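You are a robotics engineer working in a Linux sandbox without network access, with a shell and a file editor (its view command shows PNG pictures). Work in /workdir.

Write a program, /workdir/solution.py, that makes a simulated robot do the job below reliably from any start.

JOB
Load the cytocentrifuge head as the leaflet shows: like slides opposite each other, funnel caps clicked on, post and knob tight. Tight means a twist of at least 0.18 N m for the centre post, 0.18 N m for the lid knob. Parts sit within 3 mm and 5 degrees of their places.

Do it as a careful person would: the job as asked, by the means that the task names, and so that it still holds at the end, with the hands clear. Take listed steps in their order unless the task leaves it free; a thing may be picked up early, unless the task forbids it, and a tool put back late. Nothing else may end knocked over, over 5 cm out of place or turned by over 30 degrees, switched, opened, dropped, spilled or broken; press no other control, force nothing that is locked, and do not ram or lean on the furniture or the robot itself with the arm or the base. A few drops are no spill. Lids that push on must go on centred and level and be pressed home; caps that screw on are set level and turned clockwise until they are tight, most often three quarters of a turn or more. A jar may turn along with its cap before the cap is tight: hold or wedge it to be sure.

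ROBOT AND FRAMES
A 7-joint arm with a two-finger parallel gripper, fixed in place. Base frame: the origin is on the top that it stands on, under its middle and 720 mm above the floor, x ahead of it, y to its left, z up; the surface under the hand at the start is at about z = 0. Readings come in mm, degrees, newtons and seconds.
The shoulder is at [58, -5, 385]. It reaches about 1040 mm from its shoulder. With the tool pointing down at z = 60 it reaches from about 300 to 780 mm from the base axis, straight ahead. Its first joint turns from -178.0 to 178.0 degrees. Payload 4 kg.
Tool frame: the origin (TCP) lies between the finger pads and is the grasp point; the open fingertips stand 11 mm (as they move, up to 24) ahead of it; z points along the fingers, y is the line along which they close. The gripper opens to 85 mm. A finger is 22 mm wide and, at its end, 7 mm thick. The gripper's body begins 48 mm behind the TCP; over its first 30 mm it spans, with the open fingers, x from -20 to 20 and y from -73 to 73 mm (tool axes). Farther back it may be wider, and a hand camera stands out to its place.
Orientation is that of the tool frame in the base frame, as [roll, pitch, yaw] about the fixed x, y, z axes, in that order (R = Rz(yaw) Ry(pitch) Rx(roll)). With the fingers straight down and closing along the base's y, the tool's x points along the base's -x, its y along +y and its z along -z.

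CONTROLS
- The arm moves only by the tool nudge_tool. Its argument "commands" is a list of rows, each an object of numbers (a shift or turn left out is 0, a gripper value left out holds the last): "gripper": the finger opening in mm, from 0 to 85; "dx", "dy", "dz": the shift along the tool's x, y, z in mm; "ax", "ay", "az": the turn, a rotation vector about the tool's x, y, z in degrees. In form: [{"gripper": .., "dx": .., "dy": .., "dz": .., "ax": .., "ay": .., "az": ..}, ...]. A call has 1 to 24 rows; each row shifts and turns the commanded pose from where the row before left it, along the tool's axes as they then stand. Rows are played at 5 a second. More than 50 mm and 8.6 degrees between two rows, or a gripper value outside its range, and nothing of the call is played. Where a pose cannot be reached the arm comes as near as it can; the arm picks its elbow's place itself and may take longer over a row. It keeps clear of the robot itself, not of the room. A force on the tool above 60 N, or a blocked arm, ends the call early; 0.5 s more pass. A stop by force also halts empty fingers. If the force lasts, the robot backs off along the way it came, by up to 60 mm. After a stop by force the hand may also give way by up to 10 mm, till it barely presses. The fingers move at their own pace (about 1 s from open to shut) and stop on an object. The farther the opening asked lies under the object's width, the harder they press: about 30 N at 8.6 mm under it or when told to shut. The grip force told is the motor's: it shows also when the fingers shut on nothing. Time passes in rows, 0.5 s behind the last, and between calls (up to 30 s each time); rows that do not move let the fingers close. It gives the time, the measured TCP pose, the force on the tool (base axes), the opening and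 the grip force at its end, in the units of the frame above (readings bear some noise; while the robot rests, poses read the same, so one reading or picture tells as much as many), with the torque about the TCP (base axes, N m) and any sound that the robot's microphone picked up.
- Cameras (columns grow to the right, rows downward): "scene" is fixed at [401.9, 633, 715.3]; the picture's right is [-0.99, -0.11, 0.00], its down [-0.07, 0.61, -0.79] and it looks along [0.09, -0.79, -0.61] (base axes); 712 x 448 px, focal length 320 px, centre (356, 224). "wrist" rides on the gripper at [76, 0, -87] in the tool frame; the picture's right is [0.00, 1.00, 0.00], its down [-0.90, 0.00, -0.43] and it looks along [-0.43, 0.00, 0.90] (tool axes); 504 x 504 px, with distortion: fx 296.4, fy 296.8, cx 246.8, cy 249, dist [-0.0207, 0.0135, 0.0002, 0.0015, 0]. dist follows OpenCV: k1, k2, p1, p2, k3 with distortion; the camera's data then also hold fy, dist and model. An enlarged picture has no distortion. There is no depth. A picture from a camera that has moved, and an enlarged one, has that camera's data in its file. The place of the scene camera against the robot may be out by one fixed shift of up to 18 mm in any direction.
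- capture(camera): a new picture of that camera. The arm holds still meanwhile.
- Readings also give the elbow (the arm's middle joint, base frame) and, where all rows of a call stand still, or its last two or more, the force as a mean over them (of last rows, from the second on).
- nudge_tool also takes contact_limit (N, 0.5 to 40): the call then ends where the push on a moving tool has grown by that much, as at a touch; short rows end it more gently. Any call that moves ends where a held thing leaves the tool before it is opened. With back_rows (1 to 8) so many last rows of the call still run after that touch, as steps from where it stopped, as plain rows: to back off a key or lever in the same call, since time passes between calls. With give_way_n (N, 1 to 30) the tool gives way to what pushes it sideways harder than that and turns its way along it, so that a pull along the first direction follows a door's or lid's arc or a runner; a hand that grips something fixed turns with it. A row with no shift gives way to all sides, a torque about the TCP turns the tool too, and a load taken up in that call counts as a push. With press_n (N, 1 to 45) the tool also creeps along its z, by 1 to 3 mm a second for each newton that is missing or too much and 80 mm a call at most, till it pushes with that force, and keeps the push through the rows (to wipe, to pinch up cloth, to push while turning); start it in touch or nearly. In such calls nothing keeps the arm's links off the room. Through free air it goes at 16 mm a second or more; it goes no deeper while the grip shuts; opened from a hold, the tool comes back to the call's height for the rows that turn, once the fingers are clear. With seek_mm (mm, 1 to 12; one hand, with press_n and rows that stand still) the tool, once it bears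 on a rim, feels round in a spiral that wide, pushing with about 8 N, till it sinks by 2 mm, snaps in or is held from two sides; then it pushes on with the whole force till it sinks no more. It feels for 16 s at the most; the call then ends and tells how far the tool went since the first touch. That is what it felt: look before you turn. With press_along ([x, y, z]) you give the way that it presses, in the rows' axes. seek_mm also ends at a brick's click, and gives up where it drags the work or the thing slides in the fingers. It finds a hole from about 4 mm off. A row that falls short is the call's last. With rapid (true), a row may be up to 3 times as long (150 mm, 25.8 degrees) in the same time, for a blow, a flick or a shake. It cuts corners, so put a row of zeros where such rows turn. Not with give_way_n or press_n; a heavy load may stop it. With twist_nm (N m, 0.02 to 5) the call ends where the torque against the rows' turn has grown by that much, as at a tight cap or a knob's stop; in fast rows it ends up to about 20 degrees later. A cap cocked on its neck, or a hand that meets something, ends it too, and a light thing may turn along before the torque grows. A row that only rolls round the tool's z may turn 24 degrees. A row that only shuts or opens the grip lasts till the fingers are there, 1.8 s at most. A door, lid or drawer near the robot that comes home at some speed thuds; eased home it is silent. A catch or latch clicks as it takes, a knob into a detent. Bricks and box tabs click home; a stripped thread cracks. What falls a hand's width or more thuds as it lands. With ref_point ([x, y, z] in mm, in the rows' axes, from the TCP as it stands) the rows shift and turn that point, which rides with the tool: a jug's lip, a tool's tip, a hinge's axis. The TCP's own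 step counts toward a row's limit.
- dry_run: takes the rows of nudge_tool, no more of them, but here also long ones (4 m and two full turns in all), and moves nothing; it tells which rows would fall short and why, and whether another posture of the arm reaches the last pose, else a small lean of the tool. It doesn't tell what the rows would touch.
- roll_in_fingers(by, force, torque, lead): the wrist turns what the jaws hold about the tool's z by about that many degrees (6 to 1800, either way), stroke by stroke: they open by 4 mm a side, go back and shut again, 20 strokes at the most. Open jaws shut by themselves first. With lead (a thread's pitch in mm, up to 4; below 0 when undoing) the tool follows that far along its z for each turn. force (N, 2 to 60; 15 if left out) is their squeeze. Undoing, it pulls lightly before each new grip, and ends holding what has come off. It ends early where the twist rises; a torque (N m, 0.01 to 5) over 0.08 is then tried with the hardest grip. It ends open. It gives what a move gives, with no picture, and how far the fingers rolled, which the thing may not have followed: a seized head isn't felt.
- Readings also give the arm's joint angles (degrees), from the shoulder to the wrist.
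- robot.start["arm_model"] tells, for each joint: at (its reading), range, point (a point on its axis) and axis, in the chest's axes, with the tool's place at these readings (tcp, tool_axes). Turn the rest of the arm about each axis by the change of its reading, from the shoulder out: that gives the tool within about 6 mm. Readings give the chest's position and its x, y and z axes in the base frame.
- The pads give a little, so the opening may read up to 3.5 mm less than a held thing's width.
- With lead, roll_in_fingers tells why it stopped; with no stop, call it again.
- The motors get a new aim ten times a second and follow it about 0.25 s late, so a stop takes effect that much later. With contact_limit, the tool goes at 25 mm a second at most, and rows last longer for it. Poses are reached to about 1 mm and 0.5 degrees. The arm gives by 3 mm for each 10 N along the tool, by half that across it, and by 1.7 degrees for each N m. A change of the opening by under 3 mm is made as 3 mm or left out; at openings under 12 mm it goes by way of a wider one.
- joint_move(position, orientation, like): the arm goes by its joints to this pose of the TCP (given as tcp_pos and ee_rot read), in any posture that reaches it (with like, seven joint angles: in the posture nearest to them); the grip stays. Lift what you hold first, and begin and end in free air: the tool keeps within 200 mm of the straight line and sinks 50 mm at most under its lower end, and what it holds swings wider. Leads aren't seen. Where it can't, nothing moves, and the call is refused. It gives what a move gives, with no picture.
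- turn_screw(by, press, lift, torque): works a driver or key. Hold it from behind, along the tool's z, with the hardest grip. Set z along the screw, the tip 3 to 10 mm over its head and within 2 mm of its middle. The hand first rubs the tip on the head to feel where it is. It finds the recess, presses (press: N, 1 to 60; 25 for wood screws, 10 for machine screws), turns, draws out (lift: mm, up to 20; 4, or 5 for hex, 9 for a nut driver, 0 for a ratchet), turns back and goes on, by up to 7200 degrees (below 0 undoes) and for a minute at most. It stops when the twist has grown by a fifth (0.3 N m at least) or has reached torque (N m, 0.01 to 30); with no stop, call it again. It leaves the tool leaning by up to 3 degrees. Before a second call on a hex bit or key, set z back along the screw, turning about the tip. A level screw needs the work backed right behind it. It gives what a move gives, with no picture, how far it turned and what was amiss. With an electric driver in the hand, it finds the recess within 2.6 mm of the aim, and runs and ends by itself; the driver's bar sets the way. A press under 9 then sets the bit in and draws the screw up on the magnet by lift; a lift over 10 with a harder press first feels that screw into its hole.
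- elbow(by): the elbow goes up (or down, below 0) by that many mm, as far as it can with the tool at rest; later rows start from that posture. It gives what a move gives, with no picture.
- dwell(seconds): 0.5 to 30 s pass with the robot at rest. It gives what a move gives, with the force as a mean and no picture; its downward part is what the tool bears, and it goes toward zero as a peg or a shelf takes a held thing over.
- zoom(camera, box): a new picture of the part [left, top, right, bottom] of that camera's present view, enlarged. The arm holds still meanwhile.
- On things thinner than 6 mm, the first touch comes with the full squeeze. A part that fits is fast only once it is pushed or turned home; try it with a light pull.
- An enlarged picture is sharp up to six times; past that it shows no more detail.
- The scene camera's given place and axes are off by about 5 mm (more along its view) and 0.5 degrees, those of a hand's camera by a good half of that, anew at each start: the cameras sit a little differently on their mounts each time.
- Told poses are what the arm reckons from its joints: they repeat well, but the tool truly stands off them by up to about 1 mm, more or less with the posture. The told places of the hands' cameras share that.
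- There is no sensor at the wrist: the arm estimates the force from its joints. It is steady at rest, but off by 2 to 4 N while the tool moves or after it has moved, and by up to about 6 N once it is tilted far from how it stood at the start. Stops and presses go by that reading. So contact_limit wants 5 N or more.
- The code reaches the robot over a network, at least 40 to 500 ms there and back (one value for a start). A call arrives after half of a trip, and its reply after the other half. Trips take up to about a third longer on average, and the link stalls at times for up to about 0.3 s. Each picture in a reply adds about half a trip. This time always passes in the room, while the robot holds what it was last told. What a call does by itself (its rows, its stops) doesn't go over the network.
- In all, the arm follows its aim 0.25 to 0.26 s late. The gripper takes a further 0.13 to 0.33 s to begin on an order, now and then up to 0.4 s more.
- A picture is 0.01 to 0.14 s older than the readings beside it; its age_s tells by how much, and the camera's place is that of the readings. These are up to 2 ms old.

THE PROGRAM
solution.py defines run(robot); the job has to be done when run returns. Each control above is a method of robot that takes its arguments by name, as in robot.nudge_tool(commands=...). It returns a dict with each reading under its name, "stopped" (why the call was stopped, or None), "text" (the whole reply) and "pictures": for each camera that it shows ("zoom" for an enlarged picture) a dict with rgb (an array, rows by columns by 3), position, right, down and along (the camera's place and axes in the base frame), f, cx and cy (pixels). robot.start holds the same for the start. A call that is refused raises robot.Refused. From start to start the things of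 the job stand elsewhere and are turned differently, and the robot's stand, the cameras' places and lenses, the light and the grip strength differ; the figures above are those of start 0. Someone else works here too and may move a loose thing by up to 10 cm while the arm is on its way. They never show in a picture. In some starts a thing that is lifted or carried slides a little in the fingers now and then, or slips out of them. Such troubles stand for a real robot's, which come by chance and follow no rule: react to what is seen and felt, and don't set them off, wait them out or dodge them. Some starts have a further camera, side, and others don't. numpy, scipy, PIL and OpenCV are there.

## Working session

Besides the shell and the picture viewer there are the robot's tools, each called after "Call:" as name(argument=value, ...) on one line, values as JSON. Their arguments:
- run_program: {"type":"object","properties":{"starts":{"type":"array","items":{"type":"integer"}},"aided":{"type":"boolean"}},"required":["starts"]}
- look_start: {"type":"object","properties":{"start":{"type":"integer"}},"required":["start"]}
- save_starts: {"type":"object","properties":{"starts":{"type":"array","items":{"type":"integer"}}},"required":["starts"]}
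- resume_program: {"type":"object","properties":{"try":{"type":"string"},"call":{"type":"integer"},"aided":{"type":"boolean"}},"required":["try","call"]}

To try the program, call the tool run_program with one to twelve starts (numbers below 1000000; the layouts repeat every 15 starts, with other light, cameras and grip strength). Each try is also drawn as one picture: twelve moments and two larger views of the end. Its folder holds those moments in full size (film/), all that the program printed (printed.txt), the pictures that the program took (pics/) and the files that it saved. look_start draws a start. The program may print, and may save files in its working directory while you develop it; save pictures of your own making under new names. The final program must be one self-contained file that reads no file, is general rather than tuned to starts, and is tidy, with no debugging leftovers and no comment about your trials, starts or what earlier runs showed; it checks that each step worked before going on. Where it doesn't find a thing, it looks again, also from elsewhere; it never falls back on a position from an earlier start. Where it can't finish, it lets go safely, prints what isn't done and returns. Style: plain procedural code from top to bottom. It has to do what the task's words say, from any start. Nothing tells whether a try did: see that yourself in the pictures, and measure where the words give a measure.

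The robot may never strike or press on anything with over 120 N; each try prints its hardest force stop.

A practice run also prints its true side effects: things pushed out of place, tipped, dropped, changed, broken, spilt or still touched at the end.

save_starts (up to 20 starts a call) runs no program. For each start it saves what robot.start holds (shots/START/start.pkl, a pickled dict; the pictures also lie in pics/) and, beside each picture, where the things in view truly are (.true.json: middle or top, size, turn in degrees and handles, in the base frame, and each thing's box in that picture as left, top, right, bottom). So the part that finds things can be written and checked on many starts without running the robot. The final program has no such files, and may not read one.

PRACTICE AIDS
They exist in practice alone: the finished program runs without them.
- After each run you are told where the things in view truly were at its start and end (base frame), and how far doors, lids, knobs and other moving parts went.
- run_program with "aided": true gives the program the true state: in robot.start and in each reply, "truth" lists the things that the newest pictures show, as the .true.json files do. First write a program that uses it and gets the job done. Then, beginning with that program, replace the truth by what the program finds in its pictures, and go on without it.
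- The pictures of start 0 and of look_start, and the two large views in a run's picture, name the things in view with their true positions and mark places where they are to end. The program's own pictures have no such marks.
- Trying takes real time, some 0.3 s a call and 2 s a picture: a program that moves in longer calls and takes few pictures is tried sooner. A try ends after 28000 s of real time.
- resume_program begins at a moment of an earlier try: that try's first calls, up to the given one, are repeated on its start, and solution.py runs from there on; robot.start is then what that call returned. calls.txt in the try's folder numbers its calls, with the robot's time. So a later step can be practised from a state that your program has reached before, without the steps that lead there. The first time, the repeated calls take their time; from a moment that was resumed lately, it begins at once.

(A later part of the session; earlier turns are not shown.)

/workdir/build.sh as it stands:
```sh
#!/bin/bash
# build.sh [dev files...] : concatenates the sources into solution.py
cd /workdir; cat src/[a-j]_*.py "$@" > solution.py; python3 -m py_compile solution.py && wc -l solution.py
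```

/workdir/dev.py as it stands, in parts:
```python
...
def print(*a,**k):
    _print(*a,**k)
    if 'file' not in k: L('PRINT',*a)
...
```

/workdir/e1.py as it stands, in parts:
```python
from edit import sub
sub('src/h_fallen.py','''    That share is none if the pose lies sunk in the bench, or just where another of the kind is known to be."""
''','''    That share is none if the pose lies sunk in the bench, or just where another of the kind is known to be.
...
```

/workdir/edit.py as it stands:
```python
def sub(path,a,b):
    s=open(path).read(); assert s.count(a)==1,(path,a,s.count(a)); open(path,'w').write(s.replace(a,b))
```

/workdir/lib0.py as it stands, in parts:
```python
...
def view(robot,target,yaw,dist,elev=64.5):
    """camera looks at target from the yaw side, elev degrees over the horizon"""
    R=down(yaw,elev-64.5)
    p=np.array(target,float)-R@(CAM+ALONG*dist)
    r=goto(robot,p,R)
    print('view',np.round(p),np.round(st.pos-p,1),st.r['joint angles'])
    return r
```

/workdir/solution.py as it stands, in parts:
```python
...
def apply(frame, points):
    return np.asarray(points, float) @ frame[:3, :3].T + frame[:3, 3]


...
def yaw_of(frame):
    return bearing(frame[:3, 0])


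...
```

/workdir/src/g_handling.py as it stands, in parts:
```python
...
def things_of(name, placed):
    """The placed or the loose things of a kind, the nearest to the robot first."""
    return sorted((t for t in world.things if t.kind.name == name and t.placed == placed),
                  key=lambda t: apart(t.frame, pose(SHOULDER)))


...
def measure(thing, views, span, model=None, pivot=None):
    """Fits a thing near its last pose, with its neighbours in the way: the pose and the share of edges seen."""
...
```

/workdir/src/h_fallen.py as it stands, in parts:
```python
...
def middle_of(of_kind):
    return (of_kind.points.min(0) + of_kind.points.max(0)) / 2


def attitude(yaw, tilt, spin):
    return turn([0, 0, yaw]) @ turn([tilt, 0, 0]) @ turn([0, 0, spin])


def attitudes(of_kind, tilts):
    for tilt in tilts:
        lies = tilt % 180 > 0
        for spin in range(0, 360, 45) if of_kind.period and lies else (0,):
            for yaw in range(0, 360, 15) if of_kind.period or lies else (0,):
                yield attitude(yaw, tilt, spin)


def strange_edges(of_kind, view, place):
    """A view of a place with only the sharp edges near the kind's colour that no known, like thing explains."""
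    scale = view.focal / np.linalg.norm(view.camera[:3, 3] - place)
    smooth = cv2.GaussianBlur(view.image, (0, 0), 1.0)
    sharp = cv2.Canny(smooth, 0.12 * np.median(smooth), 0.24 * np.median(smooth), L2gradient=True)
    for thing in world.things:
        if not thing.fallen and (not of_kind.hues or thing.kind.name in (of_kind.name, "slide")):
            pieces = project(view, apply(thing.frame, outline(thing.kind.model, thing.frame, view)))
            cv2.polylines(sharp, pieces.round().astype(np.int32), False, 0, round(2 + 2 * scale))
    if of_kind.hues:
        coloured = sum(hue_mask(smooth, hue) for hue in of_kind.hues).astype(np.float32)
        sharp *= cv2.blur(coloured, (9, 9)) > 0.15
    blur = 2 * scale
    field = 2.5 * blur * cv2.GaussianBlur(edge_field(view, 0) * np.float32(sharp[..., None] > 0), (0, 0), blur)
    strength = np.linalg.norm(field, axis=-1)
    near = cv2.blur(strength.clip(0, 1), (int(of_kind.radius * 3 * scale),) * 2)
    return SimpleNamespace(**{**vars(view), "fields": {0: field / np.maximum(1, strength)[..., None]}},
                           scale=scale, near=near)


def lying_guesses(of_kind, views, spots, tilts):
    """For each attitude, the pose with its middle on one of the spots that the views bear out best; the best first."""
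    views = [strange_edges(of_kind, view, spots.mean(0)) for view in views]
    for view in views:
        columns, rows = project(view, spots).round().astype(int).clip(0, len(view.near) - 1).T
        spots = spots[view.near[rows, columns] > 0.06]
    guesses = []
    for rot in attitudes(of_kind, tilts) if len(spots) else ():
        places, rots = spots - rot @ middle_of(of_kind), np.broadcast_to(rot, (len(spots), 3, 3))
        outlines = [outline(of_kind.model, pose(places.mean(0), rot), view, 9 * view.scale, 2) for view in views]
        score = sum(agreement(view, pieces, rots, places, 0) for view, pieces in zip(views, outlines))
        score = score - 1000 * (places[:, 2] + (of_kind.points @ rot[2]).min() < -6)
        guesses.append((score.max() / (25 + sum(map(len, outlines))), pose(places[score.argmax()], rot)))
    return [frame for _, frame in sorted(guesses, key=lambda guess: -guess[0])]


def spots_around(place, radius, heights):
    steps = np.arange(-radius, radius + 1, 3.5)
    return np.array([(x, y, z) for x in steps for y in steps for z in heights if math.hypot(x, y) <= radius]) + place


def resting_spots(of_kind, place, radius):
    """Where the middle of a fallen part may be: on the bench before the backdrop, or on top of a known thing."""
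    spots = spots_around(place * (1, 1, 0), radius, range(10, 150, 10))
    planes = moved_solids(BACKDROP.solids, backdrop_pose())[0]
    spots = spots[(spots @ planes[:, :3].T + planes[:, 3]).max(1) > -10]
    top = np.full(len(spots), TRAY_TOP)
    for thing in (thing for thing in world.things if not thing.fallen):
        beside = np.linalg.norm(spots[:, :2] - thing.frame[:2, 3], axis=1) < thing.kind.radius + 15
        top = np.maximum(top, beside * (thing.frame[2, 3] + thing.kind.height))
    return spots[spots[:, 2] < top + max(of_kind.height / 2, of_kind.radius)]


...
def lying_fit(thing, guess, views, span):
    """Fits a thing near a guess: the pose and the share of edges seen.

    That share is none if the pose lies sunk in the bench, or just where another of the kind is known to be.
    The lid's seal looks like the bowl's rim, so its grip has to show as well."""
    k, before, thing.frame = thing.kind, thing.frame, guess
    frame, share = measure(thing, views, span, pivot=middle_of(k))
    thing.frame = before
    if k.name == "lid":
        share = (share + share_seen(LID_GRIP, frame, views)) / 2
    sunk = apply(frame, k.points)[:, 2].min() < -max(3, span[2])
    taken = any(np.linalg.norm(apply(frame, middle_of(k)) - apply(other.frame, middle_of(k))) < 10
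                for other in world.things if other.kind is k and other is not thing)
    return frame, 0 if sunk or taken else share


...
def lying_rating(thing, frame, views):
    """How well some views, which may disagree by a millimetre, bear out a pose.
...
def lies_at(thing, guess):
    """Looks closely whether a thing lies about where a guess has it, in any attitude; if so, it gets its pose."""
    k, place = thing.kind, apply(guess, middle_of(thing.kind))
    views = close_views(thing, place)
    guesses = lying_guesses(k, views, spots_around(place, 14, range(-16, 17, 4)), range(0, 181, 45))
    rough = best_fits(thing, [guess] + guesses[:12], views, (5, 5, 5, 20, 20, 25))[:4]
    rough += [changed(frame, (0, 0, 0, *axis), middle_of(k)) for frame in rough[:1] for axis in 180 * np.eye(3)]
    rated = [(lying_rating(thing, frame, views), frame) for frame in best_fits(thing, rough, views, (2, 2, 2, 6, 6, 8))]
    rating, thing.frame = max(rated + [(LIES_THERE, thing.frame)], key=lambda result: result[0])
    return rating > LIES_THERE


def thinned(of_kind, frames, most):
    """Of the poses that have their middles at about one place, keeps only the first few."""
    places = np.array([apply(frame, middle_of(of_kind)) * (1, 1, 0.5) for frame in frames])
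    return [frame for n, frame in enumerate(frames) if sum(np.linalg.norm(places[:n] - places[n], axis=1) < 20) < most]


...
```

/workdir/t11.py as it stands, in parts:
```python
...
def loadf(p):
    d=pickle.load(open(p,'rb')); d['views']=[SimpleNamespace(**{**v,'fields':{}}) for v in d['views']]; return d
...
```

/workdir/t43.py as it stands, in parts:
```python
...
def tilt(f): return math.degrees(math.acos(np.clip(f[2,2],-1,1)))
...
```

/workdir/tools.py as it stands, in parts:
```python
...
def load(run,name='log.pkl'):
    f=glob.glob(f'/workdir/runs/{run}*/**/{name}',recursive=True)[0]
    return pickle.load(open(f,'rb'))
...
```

View /workdir/runs/046_start61/f109.jpg

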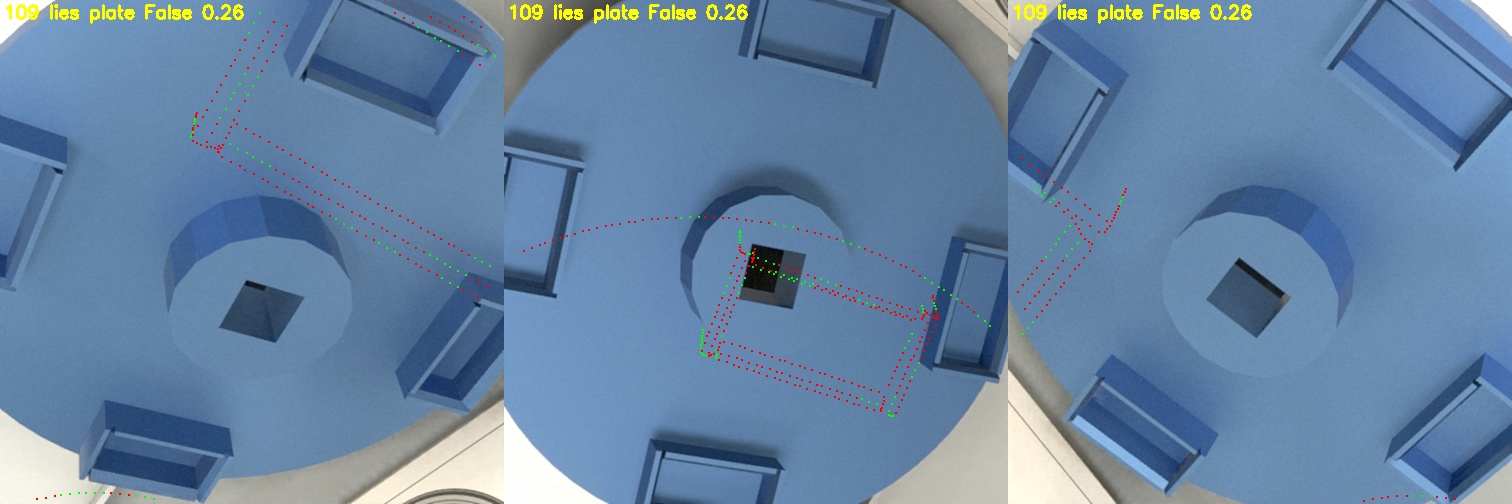

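```bash
cd /workdir && cat src/d_motion.py src/e_finding.py
```

```text
# ---------------------------------------------------------------- moving the arm
# arm.tool is the measured pose of the tool and arm.aim the pose last commanded. While the fingers
# hold a part, arm.part is that thing, arm.hold its pose in the tool frame and arm.width its width there.

SHOULDER = np.array([60.0, 0.0, 385.0])
WRIST_TO_TCP = 310.0
REACH = (256.0, 724.0)
OFF_AXIS = 215.0
MOST_SWING = 68.0
CLEAR_HEIGHT = 165.0
ALOFT = 380.0
ROW_KEYS = ("dx", "dy", "dz", "ax", "ay", "az")
FINGERS_DOWN = np.diag([1.0, -1.0, -1.0])

arm = SimpleNamespace()


def hand(yaw, lean=0.0):
    """The tool pointing down with its camera towards yaw, the fingertips leaning towards that side."""
    return turn([0, 0, yaw]) @ FINGERS_DOWN @ turn([0, lean, 0])


def yaw_and_lean(tool):
    """Splits the tool's orientation into a yaw and a lean (a rotation vector in the tool's axes)."""
    axis = np.cross(-UP, tool[:3, 2])
    size = np.linalg.norm(axis)
    level = turn(-axis / max(size, 1e-9) * math.degrees(math.atan2(size, -tool[2, 2]))) @ tool[:3, :3]
    return yaw_of(level), rotvec(level.T @ tool[:3, :3])


def azimuth(frame):
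    return bearing(frame[:3, 3] - SHOULDER)


def shoulder_to_wrist(tool):
    return tool[:3, 3] - WRIST_TO_TCP * tool[:3, 2] - SHOULDER


def stretch(tool):
    return np.linalg.norm(shoulder_to_wrist(tool))


def in_reach(tool):
    return REACH[0] <= stretch(tool) <= REACH[1] and np.linalg.norm(shoulder_to_wrist(tool)[:2]) >= OFF_AXIS


def leaned_into_reach(tool, pivot=None):
    """Leans the tool about a point (its TCP if none is given) until the wrist is within the arm's reach."""
    pivot = pose(tool[:3, 3] if pivot is None else pivot)
    axis = np.cross(heading(azimuth(pivot)), UP)
    for _ in range(100):
        if in_reach(tool):
            break
        tool = pivot @ pose(rot=turn(axis * (0.5 if stretch(tool) > REACH[1] else -0.5))) @ inverse(pivot) @ tool
    return tool


def note(reply):
    arm.tool = pose(reply["tcp_pos"], Rotation.from_euler("xyz", reply["ee_rot"], degrees=True).as_matrix())
    sweep, _, arm.swing, _, twist, bend, arm.roll = reply["joint angles"]
    arm.contorted = abs(sweep) > 140 or abs(twist) > 90 and bend < 0
    arm.force = np.array(reply["ft_force"])
    arm.opening = reply["opening"]
    arm.heard += str(reply.get("heard", ""))
    if arm.part is not None:
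        arm.part.frame = arm.tool @ arm.hold
    return reply


def play(rows, **options):
    """Plays rows in as many calls as they need; tells why they stopped, if they did."""
    for first in range(0, len(rows), 24):
        stopped = note(arm.robot.nudge_tool(commands=rows[first:first + 24], **options))["stopped"]
        if stopped:
            arm.aim, arm.aim_known = arm.tool, False
        if arm.part is not None and arm.opening < arm.width - 5.5:
            thing, arm.part = arm.part, None
            thing.placed, thing.fallen = False, True
            raise Trouble(f"the {thing.kind.name} has slipped out of the fingers")
        if stopped:
            return stopped
    return None


def rows_through(poses, step):
    rows, last = [], arm.aim
    for goal in poses:
        shift, spin = goal[:3, 3] - last[:3, 3], rotvec(inverse(last) @ goal)
        count = max(1, math.ceil(max(np.linalg.norm(shift) / step, np.linalg.norm(spin) / 8.3)))
        for i in range(count):
            local = (last[:3, :3] @ turn(spin * i / count)).T @ shift
            rows.append(dict(zip(ROW_KEYS, (np.concatenate([local, spin]) / count).tolist())))
        last = goal
    return rows


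def move(*poses, step=45, opening=None, **options):
    """Goes through poses in free air and comes to rest; tells why it stopped, if it did."""
    rows = rows_through(poses, step) + [{"dz": 0.0}] * 2
    if opening is not None:
        rows[0]["gripper"] = float(opening)
    stopped = play(rows, **options)
    if stopped:
        return stopped
    error = inverse(poses[-1]) @ arm.tool
    if np.linalg.norm(error[:3, 3]) > 5 or np.linalg.norm(rotvec(error)) > 3:
        arm.aim, arm.aim_known = arm.tool, False
        return "fell short"
    trust = 0.4 if arm.aim_known else 1.0
    arm.aim, arm.aim_known = poses[-1] @ pose(error[:3, 3] * trust, turn(rotvec(error) * trust)), True
    return None


def set_fingers(opening):
    play([{"gripper": float(opening)}, {"dz": 0.0}, {"dz": 0.0}])


def row_length():
    return 45 if arm.part is None else 30


def route(goal, other_way):
    """Poses that lead up, across and down to a goal. The hand turns the way that its last joint allows."""
    (yaw0, lean0), (yaw1, lean1) = yaw_and_lean(arm.aim), yaw_and_lean(goal)
    roll0 = arm.roll + wrap(yaw0 - azimuth(arm.aim) - arm.roll)
    roll1 = wrap(yaw1 - azimuth(goal))
    if other_way:
        roll1 -= math.copysign(360, roll1)
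    yaw0, yaw1 = azimuth(arm.aim) + roll0, azimuth(goal) + roll1
    below = 25 if arm.part is None else np.linalg.norm(arm.hold[:3, 3]) + 5
    start, end = arm.aim[:3, 3].copy(), goal[:3, 3].copy()
    start[2] = end[2] = max(start[2], end[2], CLEAR_HEIGHT + below)
    way, spin, tip = end - start, yaw1 - yaw0, lean1 - lean0
    count = math.ceil(max(np.linalg.norm(way) / row_length(), (abs(spin) + np.linalg.norm(tip)) / 8, 1))
    return [leaned_into_reach(pose(start + way * u, hand(yaw0 + spin * u) @ turn(lean0 + tip * u)))
            for u in np.linspace(0, 1, count + 1)] + [goal]


def rise_to(height):
    move(leaned_into_reach(shifted(arm.aim, max(0, height - arm.aim[2, 3]) * UP)), step=row_length())


def turn_aloft(goal):
    """Rises high over the bench and goes on by the joints, to stand over a goal in the arm's usual posture."""
    rise_to(ALOFT)
    over = leaned_into_reach(shifted(goal, (ALOFT - goal[2, 3]) * UP))
    angles = Rotation.from_matrix(over[:3, :3]).as_euler("xyz", degrees=True)
    usual = [azimuth(over), 30, 0, 80, 0, 70, wrap(yaw_and_lean(over)[0] - azimuth(over))]
    try:
        note(arm.robot.joint_move(position=over[:3, 3].tolist(), orientation=angles.tolist(), like=usual))
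    except arm.robot.Refused as refusal:
        print(refusal)
    arm.aim, arm.aim_known = arm.tool, False


def head_for(goal, opening=None):
    """Goes to a goal over the things and keeps the elbow up; tells why it did not get there, if so."""
    stopped = None
    for attempt in range(4):
        if arm.contorted or goal[:3, 2] @ arm.aim[:3, 2] < 0.35 or attempt == 3:
            turn_aloft(goal)
        if abs(arm.swing) > MOST_SWING or "blocked" in str(stopped):
            note(arm.robot.elbow(by=200))
        stopped = move(*route(goal, stopped and abs(arm.roll) > 172), step=row_length(), opening=opening)
        if not stopped or "force" in stopped or "hand on" in stopped:
            break
    return stopped


def travel(goal, opening=None):
    stopped = head_for(goal, opening)
    if stopped:
        raise Trouble(f"the arm did not get to {goal[:3, 3].round()}: {stopped}")


# ---------------------------------------------------------------- the hand camera

def camera_pose(picture):
    axes = np.column_stack([picture["right"], picture["down"], picture["along"]])
    return pose(picture["position"], Rotation.from_matrix(axes).as_matrix())


def begin(robot):
    arm.robot, arm.part, arm.hold, arm.heard = robot, None, None, ""
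    note(robot.start)
    arm.aim, arm.aim_known = arm.tool, True
    picture = robot.start["pictures"]["wrist"]
    arm.mount = inverse(arm.tool) @ camera_pose(picture)
    arm.mount_error = np.eye(4)
    arm.lens = SimpleNamespace(focal=picture["f"], centre=np.array([picture["cx"], picture["cy"]]),
                               size=np.array(picture["rgb"].shape[1::-1]))


def enlarge(left, top, side):
    """A view of a square part of the hand camera's picture."""
    picture = arm.robot.zoom(camera="wrist", box=[left, top, left + side, top + side])["pictures"]["zoom"]
    told = camera_pose(picture)
    return SimpleNamespace(image=np.array(picture["rgb"], np.uint8), told=told, camera=told @ arm.mount_error,
                           focal=picture["f"], centre=np.array([picture["cx"], picture["cy"]]) - 0.5,
                           solids=moved_solids(hand_shape(arm.opening).solids, arm.tool), fields={})


def look(model, frame, margin):
    """A view that just holds a shape at a pose, with a margin round it. It is at least 100 mm wide."""
    points = points_of(model)
    whole = SimpleNamespace(camera=arm.tool @ arm.mount @ arm.mount_error, **vars(arm.lens))
    pixels = project(whole, apply(frame, points)).clip(0, whole.size)
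    scale = whole.focal / np.linalg.norm(whole.camera[:3, 3] - apply(frame, np.mean(points, 0)))
    wanted = max(np.ptp(pixels, axis=0).max() + 2 * margin * scale, 100 * scale)
    side = int(np.clip(wanted, whole.size.min() / 5, whole.size.min() - 8))
    left, top = ((pixels.min(0) + pixels.max(0) - side) / 2).clip(0, whole.size - side)
    return enlarge(int(left), int(top), side)


def camera_over(point, yaw, distance, slant=0.0):
    """The tool pose that puts the camera at a distance over a point, slanting towards the side of yaw."""
    eye = point + distance * (UP * math.cos(math.radians(slant)) + heading(yaw) * math.sin(math.radians(slant)))
    return leaned_into_reach(pose(eye - hand(yaw) @ arm.mount[:3, 3], hand(yaw)), point)


SURVEYS = (((660, 22, (-32, 0, 32)), (430, 8, (48, 0, -48)), (330, -20, (-45, 5, 55))),
           ((400, -10, (70, 25, -22, -70)), (580, 12, (-50, -17, 17, 50)), (720, 28, (18, -18))))


def survey(round_):
    """Views of the whole work space from above; each round takes them from other places."""
    views = []
    side = int(0.62 * arm.lens.size.min())
    for radius, lean, bearings in SURVEYS[round_]:
        for towards in bearings:
            place = SHOULDER * (1, 1, 0) + radius * heading(towards) + 335 * UP
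            head_for(leaned_into_reach(pose(place, hand(towards, lean))))
            views += [enlarge(left, 0, side) for left in (0, int(arm.lens.size[0]) - side)]
    return views


# ---------------------------------------------------------------- finding the things

TRAY_TOP = 4.0
MAP_STEP = 1.25
NEAREST, FARTHEST = 125.0, 985.0
AROUND_HEAD = 530.0


def kind(name, model, count, period, level, hues=(), width=0, tip=0, entry=0, slack=2.0, holder=None, bulk=None):
    """What is known of one kind of part.

    period: the turn after which it looks the same again (0 if round); level: the height of its most
    telling edges; width and tip: how wide the fingers meet it and how high over its foot they end;
    entry: how high over its seat it first engages; slack: how high it may stand when it is let go;
    holder: what hides its foot on the tray; bulk: the room it takes, where the model does not tell."""
    points = points_of(model)
    return SimpleNamespace(name=name, model=model, count=count, period=period, level=level, hues=hues, width=width,
                           opening=width + 18, tip=tip, entry=entry, slack=slack, holder=holder, bulk=bulk or model,
                           resting=joined(model, edgeless(holder)) if holder else model, solids=model.solids,
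                           points=points, height=points[:, 2].max(), radius=np.linalg.norm(points[:, :2], axis=1).max())


KINDS = {k.name: k for k in (
    kind("bowl", BOWL, 1, 90, 40.5, bulk=BOWL_WALL),
    kind("plate", PLATE, 1, 90, 18, (215,), 47.4, 9, 21),
    kind("post", POST, 1, 0, 69, (44,), 25.5, 43, 16, 7),
    kind("clip", CLIP, 4, 360, 55, (), 34, 34, 12, holder=box((-20, 20), (-11, 11), (0, 7))),
    kind("slide", SLIDE, 4, 180, 76, (-12, 47), 26, 61, 52, 3, holder=box((-16, 16), (-5, 5), (0, 25))),
    kind("funnel", FUNNEL, 4, 360, 66, (), 22, 52.5, 46, 3, holder=box((-16, 16), (-5, 5), (0, 14))),
    kind("cap", CAP, 4, 0, 11.6, (134,), 28, 1.5, 9, 4),
    kind("lid", LID, 1, 0, 95, (), 38, 80, 32, 2.5, bulk=joined(LID, drum(0, 96, 77, 96))),
    kind("knob", KNOB, 1, 0, 21.7, (3,), 34, 8, 14, 8))}

world = SimpleNamespace()


def white_of(views):
    pixels = np.concatenate([view.image[::8, ::8].reshape(-1, 3) for view in views]) + 1.0
    return np.median(pixels / pixels.mean(1, keepdims=True), 0)


def hue_mask(image, hue):
    hsv = cv2.cvtColor(image / (255 * world.white).astype(np.float32), cv2.COLOR_RGB2HSV)
    return (np.abs(wrap(hsv[..., 0] - hue)) < 16) & (hsv[..., 1] > 0.25) & (hsv[..., 2] > 0.08)


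def templates(of_kind):
    """The middle of the edges on the kind's level, and for each trial yaw a filter that answers to them."""
    above = SimpleNamespace(camera=pose((0, 0, 5000), FINGERS_DOWN), focal=5000, centre=np.full(2, 200.0),
                            image=np.zeros((400, 400)), solids=[])
    pieces = outline(of_kind.model, np.eye(4), above, 2, 2)
    pieces = pieces[(np.abs(pieces[..., 2] - of_kind.level) < 4).all(1)] @ np.array([1, 1j, 0])
    middle = pieces.mean()
    half = int(np.abs(pieces - middle).max() / MAP_STEP) + 2
    filters = {}
    for yaw in range(0, 1 if of_kind.name in ("bowl", "funnel") else min(of_kind.period, 180) or 1, 15):
        turned = (pieces - middle) * np.exp(1j * math.radians(yaw)) / MAP_STEP
        at, along = turned.mean(1) + half * (1 + 1j), turned[:, 1] - turned[:, 0]
        kernel = np.zeros((2 * half + 1, 2 * half + 1), complex)
        cells = at.imag.round().astype(int), at.real.round().astype(int)
        np.add.at(kernel, cells, -(along / abs(along)) ** 2 / len(at))
        filters[yaw] = np.dstack([kernel.real, kernel.imag]).astype(np.float32)
    return np.array([middle.real, middle.imag, of_kind.level]), filters


def sightings(of_kind, filters, view, level):
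    """Places where a view, laid flat on the kind's level, shows its edges and colour: (score, place, yaw)."""
    height, width = view.image.shape[:2]
    corners = unproject(view, [(0, 0), (width, 0), (0, height), (width, height)], level)
    low = np.max([corners.min(0)[:2], view.camera[:2, 3] - 450, (-100, -750)], 0)
    high = np.min([corners.max(0)[:2], view.camera[:2, 3] + 450, (1100, 750)], 0)
    if (high - low).min() < 30:
        return []
    grid = np.dstack(np.meshgrid(np.arange(low[0], high[0], MAP_STEP), np.arange(low[1], high[1], MAP_STEP), level))
    pixels = project(view, grid).astype(np.float32)
    flat = SimpleNamespace(image=cv2.remap(view.image, pixels, None, cv2.INTER_LINEAR, borderMode=cv2.BORDER_REFLECT),
                           fields={})
    shown = inside(view, pixels, 2)
    field = edge_field(flat, 1).astype(np.float32) * shown[..., None]
    if of_kind.hues:
        coloured = sum(hue_mask(flat.image, hue) for hue in of_kind.hues) * shown
        shown = cv2.blur(coloured.astype(np.float32), (17, 17) if of_kind.name != "slide" else (5, 5)) > 0.2
    if not shown.any():
        return []
    half = len(filters[0]) // 2
    field = np.pad(field, ((half, half), (half, half), (0, 0)))
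    answers = np.array([cv2.matchTemplate(field, kernel, cv2.TM_CCORR) for kernel in filters.values()])
    score = answers.max(0) * shown
    peaks = np.argwhere((score == cv2.dilate(score, np.ones((15, 15)))) & (score > 0.12))
    return [(score[r, c], grid[r, c], list(filters)[answers[:, r, c].argmax()]) for r, c in peaks]


def best_views(views, point, count):
    """The views that look most steeply down on a point, each from another place."""
    chosen = []
    for view in sorted(views, key=lambda view: np.linalg.norm(view.camera[:2, 3] - point[:2])):
        if (len(chosen) < count and all(apart(view.camera, other.camera) > 10 for other in chosen)
                and inside(view, project(view, point), 14)):
            chosen.append(view)
    return chosen


def overlaps(frame, things):
    return any(apart(frame, thing.frame) < max(24, thing.kind.radius) for thing in things)


def could_stand(frame, taken):
    """Whether a place is within reach, free, and, once other things are known, beside the head."""
    return (NEAREST < apart(frame, pose(SHOULDER)) < FARTHEST and not overlaps(frame, taken)
            and (not taken or apart(frame, world.bowl.frame) < AROUND_HEAD))


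def colour_shares(of_kind, rots, places, views):
    """For each of the kind's hues and each trial pose: the share of spots just under its level that show it."""
    spots = np.array([(x * of_kind.width, 0, of_kind.level - z) for x in (-0.4, -0.2, 0, 0.2, 0.4) for z in (2, 6, 10)])
    points = np.einsum("nij,pj->npi", rots, spots) + places[:, None]
    colours = np.hstack([cv2.remap(view.image, project(view, points).astype(np.float32), None, cv2.INTER_LINEAR)
                         for view in views])
    return np.array([hue_mask(colours, hue).mean(1) for hue in of_kind.hues])


def rough_fit(of_kind, guess, views):
    """The pose within a few mm of a guess that the views bear out best, and its score."""
    steps = np.array([(x, y, 0, 0, 0, a) for x in range(-8, 9, 2) for y in range(-8, 9, 2) for a in (-6, 0, 6)])
    rots, places = varied(guess, steps, np.zeros(3))
    outlines = [outline(of_kind.resting, guess, view, 12, 2) for view in views]
    score = sum(agreement(view, pieces, rots, places, 1) for view, pieces in zip(views, outlines))
    score = score / (10 + sum(map(len, outlines)))
    if of_kind.hues:
        score = score + colour_shares(of_kind, rots, places, views).max(0) / 2
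    return score.max(), pose(places[score.argmax()], rots[score.argmax()])


def candidates(of_kind, views, taken, foot):
    """Rough poses where a thing of a kind may stand, the likeliest first, each with the views that show it."""
    middle, filters = templates(of_kind)
    seen = [s for view in views for s in sightings(of_kind, filters, view, foot + of_kind.level)]
    tried, guesses = [], []
    for _, place, yaw in sorted(seen, key=lambda s: -s[0]):
        yaws = {"bowl": (-30, 0, 30), "funnel": range(0, 360, 20), "clip": (yaw, yaw + 180)}.get(of_kind.name, (yaw,))
        if len(guesses) * len(yaws) > 400:
            break
        if not could_stand(pose(place), taken) or any(
                np.linalg.norm(place - other) < 7 and abs(wrap(yaw - turned, 180)) < 8 for other, turned in tried):
            continue
        tried.append((place, yaw))
        near = best_views(views, place, 3)
        if near:
            trials = [rough_fit(of_kind, upright(place, trial) @ pose(-middle), near) for trial in yaws]
            guesses.append((*max(trials, key=lambda trial: trial[0]), near))
    return [(guess, middle, near) for _, guess, near in sorted(guesses, key=lambda g: -g[0])]


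def detect(of_kind, views, count, taken=(), foot=TRAY_TOP):
    """What the views show of standing things of a kind, the likeliest first, away from the things taken.

    A find is sure if two views bear it out well. The search ends at so many sure ones."""
    found, tries = [], 0
    for guess, middle, near in candidates(of_kind, views, taken, foot):
        if tries >= 3 * count + 6 or sum(thing.sure for thing in found) >= count:
            break
        if overlaps(guess, [thing for thing in found if thing.share > 0.7]):
            continue
        tries += 1
        frame, share = fit(of_kind.resting, guess, near, (3, 3, 0, 0, 0, 15 * bool(of_kind.period)), middle)
        hue = None
        if of_kind.hues:
            colours = colour_shares(of_kind, frame[None, :3, :3], frame[None, :3, 3], near)[:, 0]
            share, hue = (share + colours.max()) / 2, of_kind.hues[colours.argmax()]
        share *= 1 if len(near) > 1 else 0.85
        if share > 0.42:
            found.append(SimpleNamespace(kind=of_kind, frame=frame, home=frame, share=share, sure=share > 0.86,
                                         hue=hue, placed=False, fallen=False))
    found.sort(key=lambda thing: -thing.share)
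    return [thing for i, thing in enumerate(found) if not overlaps(thing.frame, found[:i])]
```

```bash
cd /workdir && cat src/f_planning.py src/i_job.py src/j_run.py; cat t70.py
```

```text
# ---------------------------------------------------------------- choosing a grasp

HOVER = 40.0
RELEASE = 9.0
# The jaws must meet a part squarely, or it twists and binds in its holder. The funnel's cup has eight
# flats; it may also be held by the two edges that lie in line with its back.
TWISTS = {"clip": (90, -90), "slide": (90, -90), "funnel": (90, *np.arange(-157.5, 180, 45))}


def grasp_pose(thing, twist, lean, rise):
    """The tool on a thing: turned from its x axis by twist, leaning, with the fingertips at the kind's height."""
    k = thing.kind
    rot = hand(yaw_of(thing.frame) + twist, lean)
    corner = apply(thing.frame, (0, CUP_Y if k.name == "funnel" else 0, k.tip + rise))
    aside = np.clip(11 * lean / 30 - math.copysign(3, twist), -11, 11) if k.name == "funnel" else 0
    lift = (11 - abs(aside)) * abs(math.sin(math.radians(lean)))
    return pose(corner + lift * UP + rot @ (aside, 0, -fingertip(k.width)), rot)


def backed_off(tool, distance):
    return tool @ pose((0, 0, -distance))


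def look_pose(thing, grasp):
    return leaned_into_reach(backed_off(grasp, max(55, thing.kind.height - thing.kind.tip + 30)))


def distance_to(points, solids):
    columns = np.vstack([points.T, np.ones(len(points))])
    return min((planes @ columns).max(0).min() for planes in solids)


def obstacles_near(frame, but, more=()):
    """Edge points and solids of all that the hand could meet near a pose, and of more shapes at their poses."""
    shapes = [(t.kind.bulk, t.frame) for t in world.things
              if t is not but and apart(t.frame, frame) < 240] + [(PEDESTAL, np.eye(4)), *more]
    return SimpleNamespace(points=np.concatenate([apply(at, points_of(model)) for model, at in shapes]),
                           solids=[planes for model, at in shapes for planes in moved_solids(model.solids, at)])


@functools.cache
def hand_at(opening):
    model = joined(hand_shape(opening), CAMERA_HOUSING, WRIST)
    return SimpleNamespace(points=points_of(model), solids=model.solids)


def clearance(tool, the_hand, obstacles):
    return min(distance_to(apply(tool, the_hand.points), obstacles.solids),
               distance_to(apply(inverse(tool), obstacles.points), the_hand.solids))


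def roll_of(tool):
    return abs(wrap(yaw_and_lean(tool)[0] - azimuth(tool)))


def drawback(of_kind, twist, lean, tool):
    """Counts against a grasp: a lean, a wrist near its stop, and a funnel held by edges or with its foot unseen."""
    cost = abs(lean) + roll_of(tool) / 60 + 20 * (roll_of(tool) > 165)
    if of_kind.name == "funnel":
        cost += abs(wrap(twist - 90, 180)) / 4 + 14 * (twist == 90) + 40 * (twist < 0 or lean > 8)
    return cost


def grasps(thing):
    """The grasps (twist, lean, rise) that reach a thing without touching anything, the best first."""
    k = thing.kind
    others = obstacles_near(thing.frame, thing)
    wide, narrow = hand_at(k.opening), hand_at(k.width + 5)
    options = []
    for twist in TWISTS.get(k.name, range(-180, 180, 15)):
        for lean in range(-54, 55, 2):
            tool = grasp_pose(thing, twist, lean, 0)
            if in_reach(tool) and in_reach(shifted(tool, 35 * UP)):
                options.append((drawback(k, twist, lean, tool), twist, lean))
    for _, twist, lean in sorted(options):
        for rise in (0, 3):
            tool = grasp_pose(thing, twist, lean, rise)
            if (clearance(inverse(thing.frame) @ tool, narrow, k) > 1.2 and clearance(tool, wide, others) > 2.5
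                    and clearance(look_pose(thing, tool), wide, others) > 8):
                yield twist, lean, rise
                break


def best_place(thing, hold, places, obstacles):
    """Of some places (host, seat in its frame), the one that the hand can best bring a thing to with this hold."""
    the_hand = hand_at(thing.kind.width + RELEASE)
    rated = []
    for rank, (host, seat) in enumerate(places):
        tool = host.frame @ seat @ inverse(hold)
        if in_reach(tool) and in_reach(shifted(tool, (thing.kind.entry + HOVER) * UP)):
            room = clearance(tool, the_hand, obstacles)
            if room > 2:
                rated.append((roll_of(tool) / 90 + 4 * (roll_of(tool) > 165) - min(room, 10), rank))
    return places[min(rated)[1]] if rated else None


def plan(thing, places):
    """A grasp and one of the places that go together, or None."""
    obstacles = obstacles_near(places[0][0].frame, thing)
    for grasp in grasps(thing):
        place = best_place(thing, inverse(grasp_pose(thing, *grasp)) @ thing.frame, places, obstacles)
        if place:
            return grasp, place
    return None


# ---------------------------------------------------------------- the steps of the job

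TIGHT_TORQUE = 0.33
THREAD_LEAD = 1.25
MOST_PUSH = 36.0
EASY_LEAN = 26


def all_round(host, place):
    return [(host, upright(place, yaw)) for yaw in range(0, 360, 15)]


def bring_nearer(thing):
    """Moves a part that cannot be fitted from where it stands to a place where another of its kind stood."""
    homes = [other.home for other in things_of(thing.kind.name, True)]
    for home in sorted(homes, key=lambda home: apart(home, pose(SHOULDER))):
        choice = plan(thing, [(SimpleNamespace(frame=home), np.eye(4))])
        if choice and apart(home, thing.frame) > 30:
            if inspect(thing, choice[0]):
                take(thing, choice[0])
                set_down(home)
            return
    raise Trouble(f"there is no way to take the {thing.kind.name}")


def next_part(name, hue, places):
    """The farthest loose part of a kind that can go straight to one of the places, and the plan for it.

    The hand leans steeply for that only if there is no other way. A part that has been stood up comes first."""
    loose = [thing for thing in things_of(name, False) if hue in (None, thing.hue) and not thing.fallen]
    if not loose:
        raise Trouble(f"a {name} is not to be found")
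    for thing in sorted(loose[::-1], key=lambda thing: apart(thing.frame, thing.home) < 30):
        if name == "slide" and thing.frame[:3, 1] @ places[0][0].home[:3, 1] < 0:
            thing.frame = thing.frame @ upright((0, 0, 0), 180)
        if name == "plate":
            quarters = round((yaw_of(thing.frame) - yaw_of(world.bowl.frame)) / 90)
            thing.frame = thing.frame @ upright((0, 0, 0), -90 * quarters)
        choice = plan(thing, places)
        if choice and (abs(choice[0][1]) <= EASY_LEAN or thing is loose[0] and not things_of(name, True)):
            return thing, choice
    return loose[0], None


def install(name, places, hue=None):
    """Puts a part of a kind into one of some places (host, seat in its frame); tells which part and place."""
    misplaced = None
    for attempt in range(9):
        for thing in fallen_things():
            stand_up(thing)
        left_lying = len(fallen_things())
        try:
            thing, choice = (misplaced, plan(misplaced, places)) if misplaced else next_part(name, hue, places)
            if choice is None:
                bring_nearer(thing)
                continue
            grasp, place = choice
            if not inspect(thing, grasp):
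                continue
            take(thing, grasp)
            insert(*place)
            let_go()
            thing.placed = True
            if stands_in(thing, place[0].frame @ place[1], thing.kind.slack):
                return thing, place
            print(f"the {name} does not stand in its seat")
            misplaced = thing
        except Trouble as trouble:
            print(trouble)
            put_back()
            if misplaced:
                misplaced.placed, misplaced.fallen, misplaced = False, True, None
            if len(fallen_things()) == left_lying:
                take_stock(survey(attempt % 2), attempt % 2)
    raise Trouble(f"a {name} could not be put in")


def tighten(thing):
    """Screws down a post or knob that stands on its stud."""
    seat = inverse(head_anchor().frame) @ thing.frame
    for _ in range(4):
        try:
            grasp = next((g for g in grasps(thing) if g[1] == 0), None)
            if grasp is None:
                raise Trouble(f"the hand cannot stand upright over the {thing.kind.name}")
            inspect(thing, grasp)
            grip(thing, grasp_pose(thing, *grasp), thing.kind.width)
        except Trouble as trouble:
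            print(trouble)
            find_head()
            continue
        for _ in range(4):
            reply = note(arm.robot.roll_in_fingers(by=1800, force=30, torque=TIGHT_TORQUE, lead=THREAD_LEAD))
            stopped = reply["stopped"]
            if stopped:
                break
        arm.aim, arm.aim_known = arm.tool, False
        let_go()
        if stands_in(thing, head_anchor().frame @ seat, 1.5) and "torque asked" in str(stopped):
            return
    raise Trouble(f"the {thing.kind.name} did not get tight")


def click_on(cap):
    """Presses a cap with the shut fingertips until it snaps. The hand keeps the funnel from leaning away."""
    tool = pose(apply(cap.frame, (0, 0, cap.kind.height + 1.5 + fingertip(0))), hand(yaw_and_lean(arm.tool)[0]))
    for _ in range(3):
        if "snap" in arm.heard:
            break
        move(shifted(tool, 45 * UP), shifted(tool, 6 * UP), opening=0)
        start = arm.tool
        move(shifted(tool, -6 * UP), step=1.5, contact_limit=6)
        for _ in range(14):
            if "snap" in arm.heard or arm.force[2] > MOST_PUSH:
                break
            goal = shifted(arm.aim, (start - arm.tool)[:3, 3] * (0.9, 0.9, 0) - 3 * UP)
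            rows, arm.aim = rows_through([goal], 45) + [{"dz": 0.0}], goal
            if play(rows):
                break
        move(start, shifted(start, 39 * UP), step=15)
    if "snap" not in arm.heard or not stands_in(cap, cap.frame, 1.5):
        raise Trouble("a cap did not click on")


def fill(name, places):
    """Puts a part of a kind into each of the places."""
    while places:
        filled = install(name, places)[1]
        places = [place for place in places if place is not filled]


def fit_plate():
    install("plate", [(world.bowl, pose((0, 0, 12)))])


def fit_post():
    tighten(install("post", all_round(head_anchor(), (0, 0, 24.5)))[0])


def fit_clips():
    fill("clip", [(head_anchor(), seat) for seat in POCKETS])


def fit_slides():
    plate = inverse(head_anchor().frame)
    clips = sorted(things_of("clip", True), key=lambda clip: bearing(apply(plate, clip.frame[:3, 3]) + (0, 9, 0)))
    for first, hue in enumerate(KINDS["slide"].hues):
        for clip in clips[first::2]:
            install("slide", [(clip, pose((0, 4.2, 6)))], hue)


def fit_funnels():
    fill("funnel", [(clip, pose((0, -2.0, 6))) for clip in things_of("clip", True)])


def fit_caps():
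    for funnel in things_of("funnel", True):
        arm.heard = ""
        click_on(install("cap", all_round(funnel, (0, CUP_Y, 57.5)))[0])


def fit_lid():
    install("lid", all_round(things_of("post", True)[0], (0, 0, -4.3)))


def fit_knob():
    tighten(install("knob", all_round(things_of("post", True)[0], (0, 0, 91)))[0])


STEPS = (("plate", fit_plate), ("post", fit_post), ("clips", fit_clips), ("slides", fit_slides),
         ("funnels", fit_funnels), ("caps", fit_caps), ("lid", fit_lid), ("knob", fit_knob))


def run(robot):
    begin(robot)
    left = [name for name, _ in STEPS]
    try:
        find_things()
        for name, step in STEPS:
            step()
            left.remove(name)
    except (Trouble, robot.Refused) as trouble:
        print(trouble)
    try:
        put_back()
        rise_to(300)
    except (Trouble, robot.Refused) as trouble:
        print(trouble)
    print("not done: " + ", ".join(left) if left else "the head is loaded")
from t43 import *
import solution as S, re
jobs=[(p.split('/')[1],int(l.split()[2]),'True' in l) for p in sorted(glob.glob('runs/04[245]_*/log.txt')) for l in open(p) if ' LIES ' in l and ' lid ' in l and ('True' in l or 'LIES 660 ' in l)]
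jobs=[j for j in jobs if not j[0].startswith('045') or j[1]<130]
for run,n,was_ok in jobs[int(sys.argv[1])::2]:
    load('runs/%s/state_caps.pkl'%run.replace('045','044'))
    C=loadf(f'runs/{run}/f{n:03d}.pkl')
    t=things_of('lid',False)[0]; t.fallen=True; t.frame=C['was']; k=t.kind
    S.close_views=lambda *a:C['views']
    old=lying_rating(t,C['frame'],C['views'])
    ok=lies_at(t,C['guess'])
    print(run,n,was_ok,'old pose now rates %.2f'%old,'->',ok,apply(t.frame,middle_of(k)).round(),'tilt %.0f'%tilt(t.frame),flush=True)
```

```bash
cd /workdir && export OMP_NUM_THREADS=1 && rm -rf src_v10 && cp -r src src_v10 && python3 - <<'E'
from edit import sub
p='src/h_fallen.py'
sub(p,'''def attitude(yaw, tilt, spin):''','''def coarseness(of_kind):
    """A broad part is sought in wider steps along the bench, and within narrower angles, by this factor."""
    return max(1, of_kind.radius / 40)


def attitude(yaw, tilt, spin):''')
sub(p,"for spin in range(0, 360, 45) if of_kind.period and lies","for spin in range(0, of_kind.period, 45) if of_kind.period and lies")
sub(p,"    blur = 2 * scale\n","    blur = 2 * scale * coarseness(of_kind)\n")
sub(p,"scale=scale, near=near)","blur=blur, near=near)")
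sub(p,"view, 9 * view.scale, 2)","view, 4.5 * view.blur, 2)")
sub(p,'''def spots_around(place, radius, heights):
    steps = np.arange(-radius, radius + 1, 3.5)''','''def spots_around(of_kind, place, radius, heights):
    steps = np.arange(-radius, radius + 1, 3.5 * coarseness(of_kind))''')
sub(p,"spots_around(place * (1, 1, 0), radius","spots_around(of_kind, place * (1, 1, 0), radius")
sub(p,"spots_around(place, 14,","spots_around(k, place, 14,")
sub(p,'''    frame, share = measure(thing, views, span, pivot=middle_of(k))
''','''    frame, share = measure(thing, views, span / np.repeat((1, coarseness(k)), 3), pivot=middle_of(k))
''')
E
./build.sh; grep -n "def measure" -A22 src/g_handling.py
cat > t71.py <<'E'
from t43 import *
import solution as S, resource
run,wide,close=sys.argv[1:4]
load(f'runs/{run}/state_found.pkl')
W=loadf(f'runs/{run}/f{wide}.pkl')['views']; C=loadf(f'runs/{run}/f{close}.pkl')
t=things_of('plate',False)[0]; t.fallen=True; t.frame=C['was']; k=t.kind
for v in W: v.solids=v.solids[:6]
D=lambda f:'%s tilt %.0f y%.0f'%(apply(f,middle_of(k)).round(),tilt(f),yaw_of(f)%90)
rss=lambda: resource.getrusage(0).ru_maxrss//1024
for tilts in ((0,12,24,90,180),):
    t0=time.time()
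    sp=resting_spots(k,apply(t.frame,middle_of(k)),110)
    g=thinned(k,lying_guesses(k,W,sp,tilts),3)
    print(run,len(sp),len(g),[D(x) for x in g[:6]],'%.0fs'%(time.time()-t0),'rss',rss(),flush=True); 
    fits=[lying_fit(t,x,W,(5,5,8,20,20,25)) for x in g[:40]]
    fits.sort(key=lambda r:-r[1]); print('   ',[(D(f),round(s,2)) for f,s in fits[:4]],'%.0fs'%(time.time()-t0),flush=True)
S.close_views=lambda *a:C['views']
print(lies_at(t,C['guess']),D(t.frame),lying_rating(t,t.frame,C['views']),'%.0fs'%(time.time()-t0),rss())
E
(python3 t71.py 046_start69 017 070; python3 t71.py 046_start62 036 105) > o1.txt 2>&1 & (python3 t71.py 046_start61 040 109; python3 t71.py 046_start66 020 095) > o2.txt 2>&1; wait; cat o1.txt o2.txt
```

```text
1875 solution.py
29:def measure(thing, views, span, model=None, pivot=None):
30-    """Fits a thing near its last pose, with its neighbours in the way: the pose and the share of edges seen."""
31-    solids = [planes for other in world.things if other is not thing and apart(other.frame, thing.frame) < 180
32-              for planes in moved_solids(other.kind.model.solids, other.frame)]
33-    views = [SimpleNamespace(**{**vars(view), "solids": view.solids + solids}) for view in views]
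34-    span = np.array(span, float) * (1, 1, 1, 1, 1, bool(thing.kind.period))
35-    pivot = (0, 0, thing.kind.height / 2) if pivot is None else pivot
36-    return fit(model or thing.kind.model, thing.frame, views, span, pivot)
37-
38-
39-def grip_point(of_kind):
40-    return np.array([0, CUP_Y * (of_kind.name == "funnel"), of_kind.tip + 5])
41-
42-
43:def measure_loose(thing):
44-    """Measures a loose thing in a new view, also as if it were turned otherwise; tells the share seen."""
45-    k, before = thing.kind, thing.frame
46-    view, pivot = look(k.model, before, 12), grip_point(k) * (1, 1, 0)
47-    fits = []
48-    for yaw in {"clip": (0, 180), "funnel": (0, -20, 20)}.get(k.name, (0,)):
49-        thing.frame = changed(before, (0, 0, 0, 0, 0, yaw), pivot)
50-        fits.append(measure(thing, [view], (8, 8, 0, 2 * (k.name == "slide"), 0, 14), k.resting, pivot))
51-    frame, share = max(fits, key=lambda result: result[1])
52-    thing.frame = frame if share > SEEN else before
53-    return share
54-
55-
56-def confirmed(thing):
57-    """Checks a doubtful find from high above before the hand goes down to it.
58-
59-    It takes one very clear view, or two fair ones that agree: a picture on the leaflet gives neither."""
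60-    last_share = 0
61-    for side in (0, 70):
62-        head_for(camera_over(apply(thing.frame, 30 * UP), azimuth(thing.frame) + side, 400, 11))
63-        before, share = thing.frame, measure_loose(thing)
64-        thing.frame = upright(thing.frame[:3, 3], yaw_of(thing.frame))
65-        agreed = min(share, last_share) > SEEN and apart(before, thing.frame) < 3
--
227:def measure_hold(view):
228-    """Measures how the held part sits in the fingers. It counts as tipped only if that fits clearly better.
229-
230-    For the funnel, whose foot lies far from the grip, even a slight tip is measured."""
231-    thing, gripped, pivot = arm.part, arm.part.frame, grip_point(arm.part.kind)
232-    frame, share = measure(thing, [view], (4, 4, 9, 0, 0, 5), pivot=pivot)
233-    if share < 0.8:
234-        tipped, tipped_share = measure(thing, [view], (4, 4, 9, 10, 10, 8), pivot=pivot)
235-        if tipped_share > share + 0.12:
236-            frame, share = tipped, tipped_share
237-    if thing.kind.name == "funnel":
238-        thing.frame = frame
239-        frame, share = measure(thing, [view], (2, 2, 3, 3, 3, 3), pivot=pivot)
240-    if share < SEEN:
241-        raise Trouble(f"the {thing.kind.name} does not sit in the fingers as it should")
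242-    thing.frame = at_gripped_depth(frame, gripped, pivot, view)
243-    arm.hold = inverse(arm.tool) @ thing.frame
244-
245-
246-def tool_for(seat, rise):
247-    """The tool pose that holds the part so high over a seat."""
248-    return shifted(seat, rise * UP) @ inverse(arm.hold)
249-
046_start69 6213 44 ['[339. -30.  40.] tilt 12 y45', '[339. -30.  30.] tilt 12 y60', '[339. -30.  30.] tilt 12 y44', '[422. -37.  80.] tilt 90 y60', '[354.  -7.  40.] tilt 24 y72', '[ 369. -105.   80.] tilt 90 y45'] 11s rss 190
    [('[341. -31.  37.] tilt 14 y52', 0.84), ('[340. -31.  37.] tilt 14 y52', 0.84), ('[340. -31.  37.] tilt 14 y52', 0.83), ('[429.  11.  95.] tilt 99 y73', 0.48)] 25s
False [359. -63. 182.] tilt 0 y48 0.36567535111464594 36s 191
046_start62 6331 46 ['[ 410. -108.   40.] tilt 12 y44', '[ 410. -108.   30.] tilt 12 y45', '[ 410. -108.   40.] tilt 24 y42', '[463. -71.  80.] tilt 90 y45', '[425. -86.  60.] tilt 24 y57', '[ 485. -101.   80.] tilt 90 y30'] 13s rss 193
    [('[ 412. -111.   41.] tilt 20 y39', 0.86), ('[ 412. -111.   41.] tilt 20 y39', 0.86), ('[ 412. -112.   41.] tilt 20 y39', 0.85), ('[405. -26.  79.] tilt 95 y44', 0.49)] 29s
True [ 412. -111.   41.] tilt 20 y39 0.9884767388741418 52s 193
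046_start61 6355 47 ['[419. -64.  30.] tilt 12 y59', '[419. -64.  40.] tilt 24 y57', '[419. -64.  30.] tilt 12 y60', '[442. -49.  50.] tilt 24 y27', '[434. -41.  50.] tilt 24 y72', '[442. -49.  70.] tilt 24 y27'] 11s rss 193
    [('[421. -66.  37.] tilt 17 y56', 0.84), ('[421. -66.  37.] tilt 17 y53', 0.84), ('[421. -66.  37.] tilt 17 y53', 0.84), ('[373. -72.  81.] tilt 86 y28', 0.47)] 25s
True [421. -66.  38.] tilt 18 y53 0.9747709654686398 44s 193
046_start66 5981 44 ['[375. -12.  30.] tilt 12 y44', '[375. -12.  30.] tilt 12 y45', '[383. -12.  40.] tilt 12 y45', '[451. -20. 100.] tilt 90 y60', '[390. -35.  50.] tilt 24 y27', '[421.  41.  80.] tilt 90 y60'] 14s rss 195
    [('[378. -10.  35.] tilt 13 y47', 0.86), ('[378. -10.  35.] tilt 13 y47', 0.86), ('[378. -10.  35.] tilt 13 y49', 0.85), ('[345. -53.  80.] tilt 96 y16', 0.45)] 31s
True [378. -10.  35.] tilt 13 y47 0.9642690815006467 55s 195
```

```bash
cd /workdir && export OMP_NUM_THREADS=1 && (timeout 560 python3 t70.py 0 > o1.txt 2>&1 & timeout 560 python3 t70.py 1 > o2.txt 2>&1; wait; cat o1.txt o2.txt); grep -l "PATCH" runs/04[2456]_*/log.txt | while read f; do awk -v f=$f '/DROP lid|the lid has slipped/{on=1} on&&/FIT/&&/ lid /&&!w{w=$3} on&&/LIES/&&/ lid /{print f,w,$0; exit}' $f; done | cut -c1-200
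```

```text
042_start88 358 True old pose now rates 0.94 -> True [ 720. -315.   56.] tilt 0
044_start71 890 True old pose now rates 0.90 -> False [ 655. -123.  222.] tilt 0
044_start73 564 True old pose now rates 0.80 -> True [527. -30.  84.] tilt 1
045_start61 61 True old pose now rates 0.47 -> False [642.  29. 217.] tilt 0
045_start61 126 True old pose now rates 0.51 -> False [643.  28.  77.] tilt 0
044_start61 660 False old pose now rates 0.25 -> False [642.  29. 217.] tilt 0
044_start71 918 True old pose now rates 0.99 -> True [ 796. -290.   56.] tilt 0
044_start73 592 True old pose now rates 1.00 -> True [ 723. -317.   55.] tilt 0
045_start61 94 True old pose now rates 0.54 -> True [643.  28.  83.] tilt 0
runs/044_start61/log.txt 596 674 LIES 660 lid [644.  27.  74.] False  0.28
runs/044_start71/log.txt 823 742 LIES 890 lid [631. -94.  61.] True [633. -97.  79.] tilt14 up[-0.15  0.18  0.97] low14.3 0.89
runs/044_start73/log.txt 497 586 LIES 564 lid [527. -31.  64.] True [527. -30.  84.] tilt1 up[0.   0.02 1.  ] low38.2 0.71
runs/046_start62/log.txt 585 662 LIES 648 lid [ 657. -215.   59.] True [ 657. -215.   58.] tilt2 up[ 0.02 -0.02  1.  ] low12.3 0.91
```

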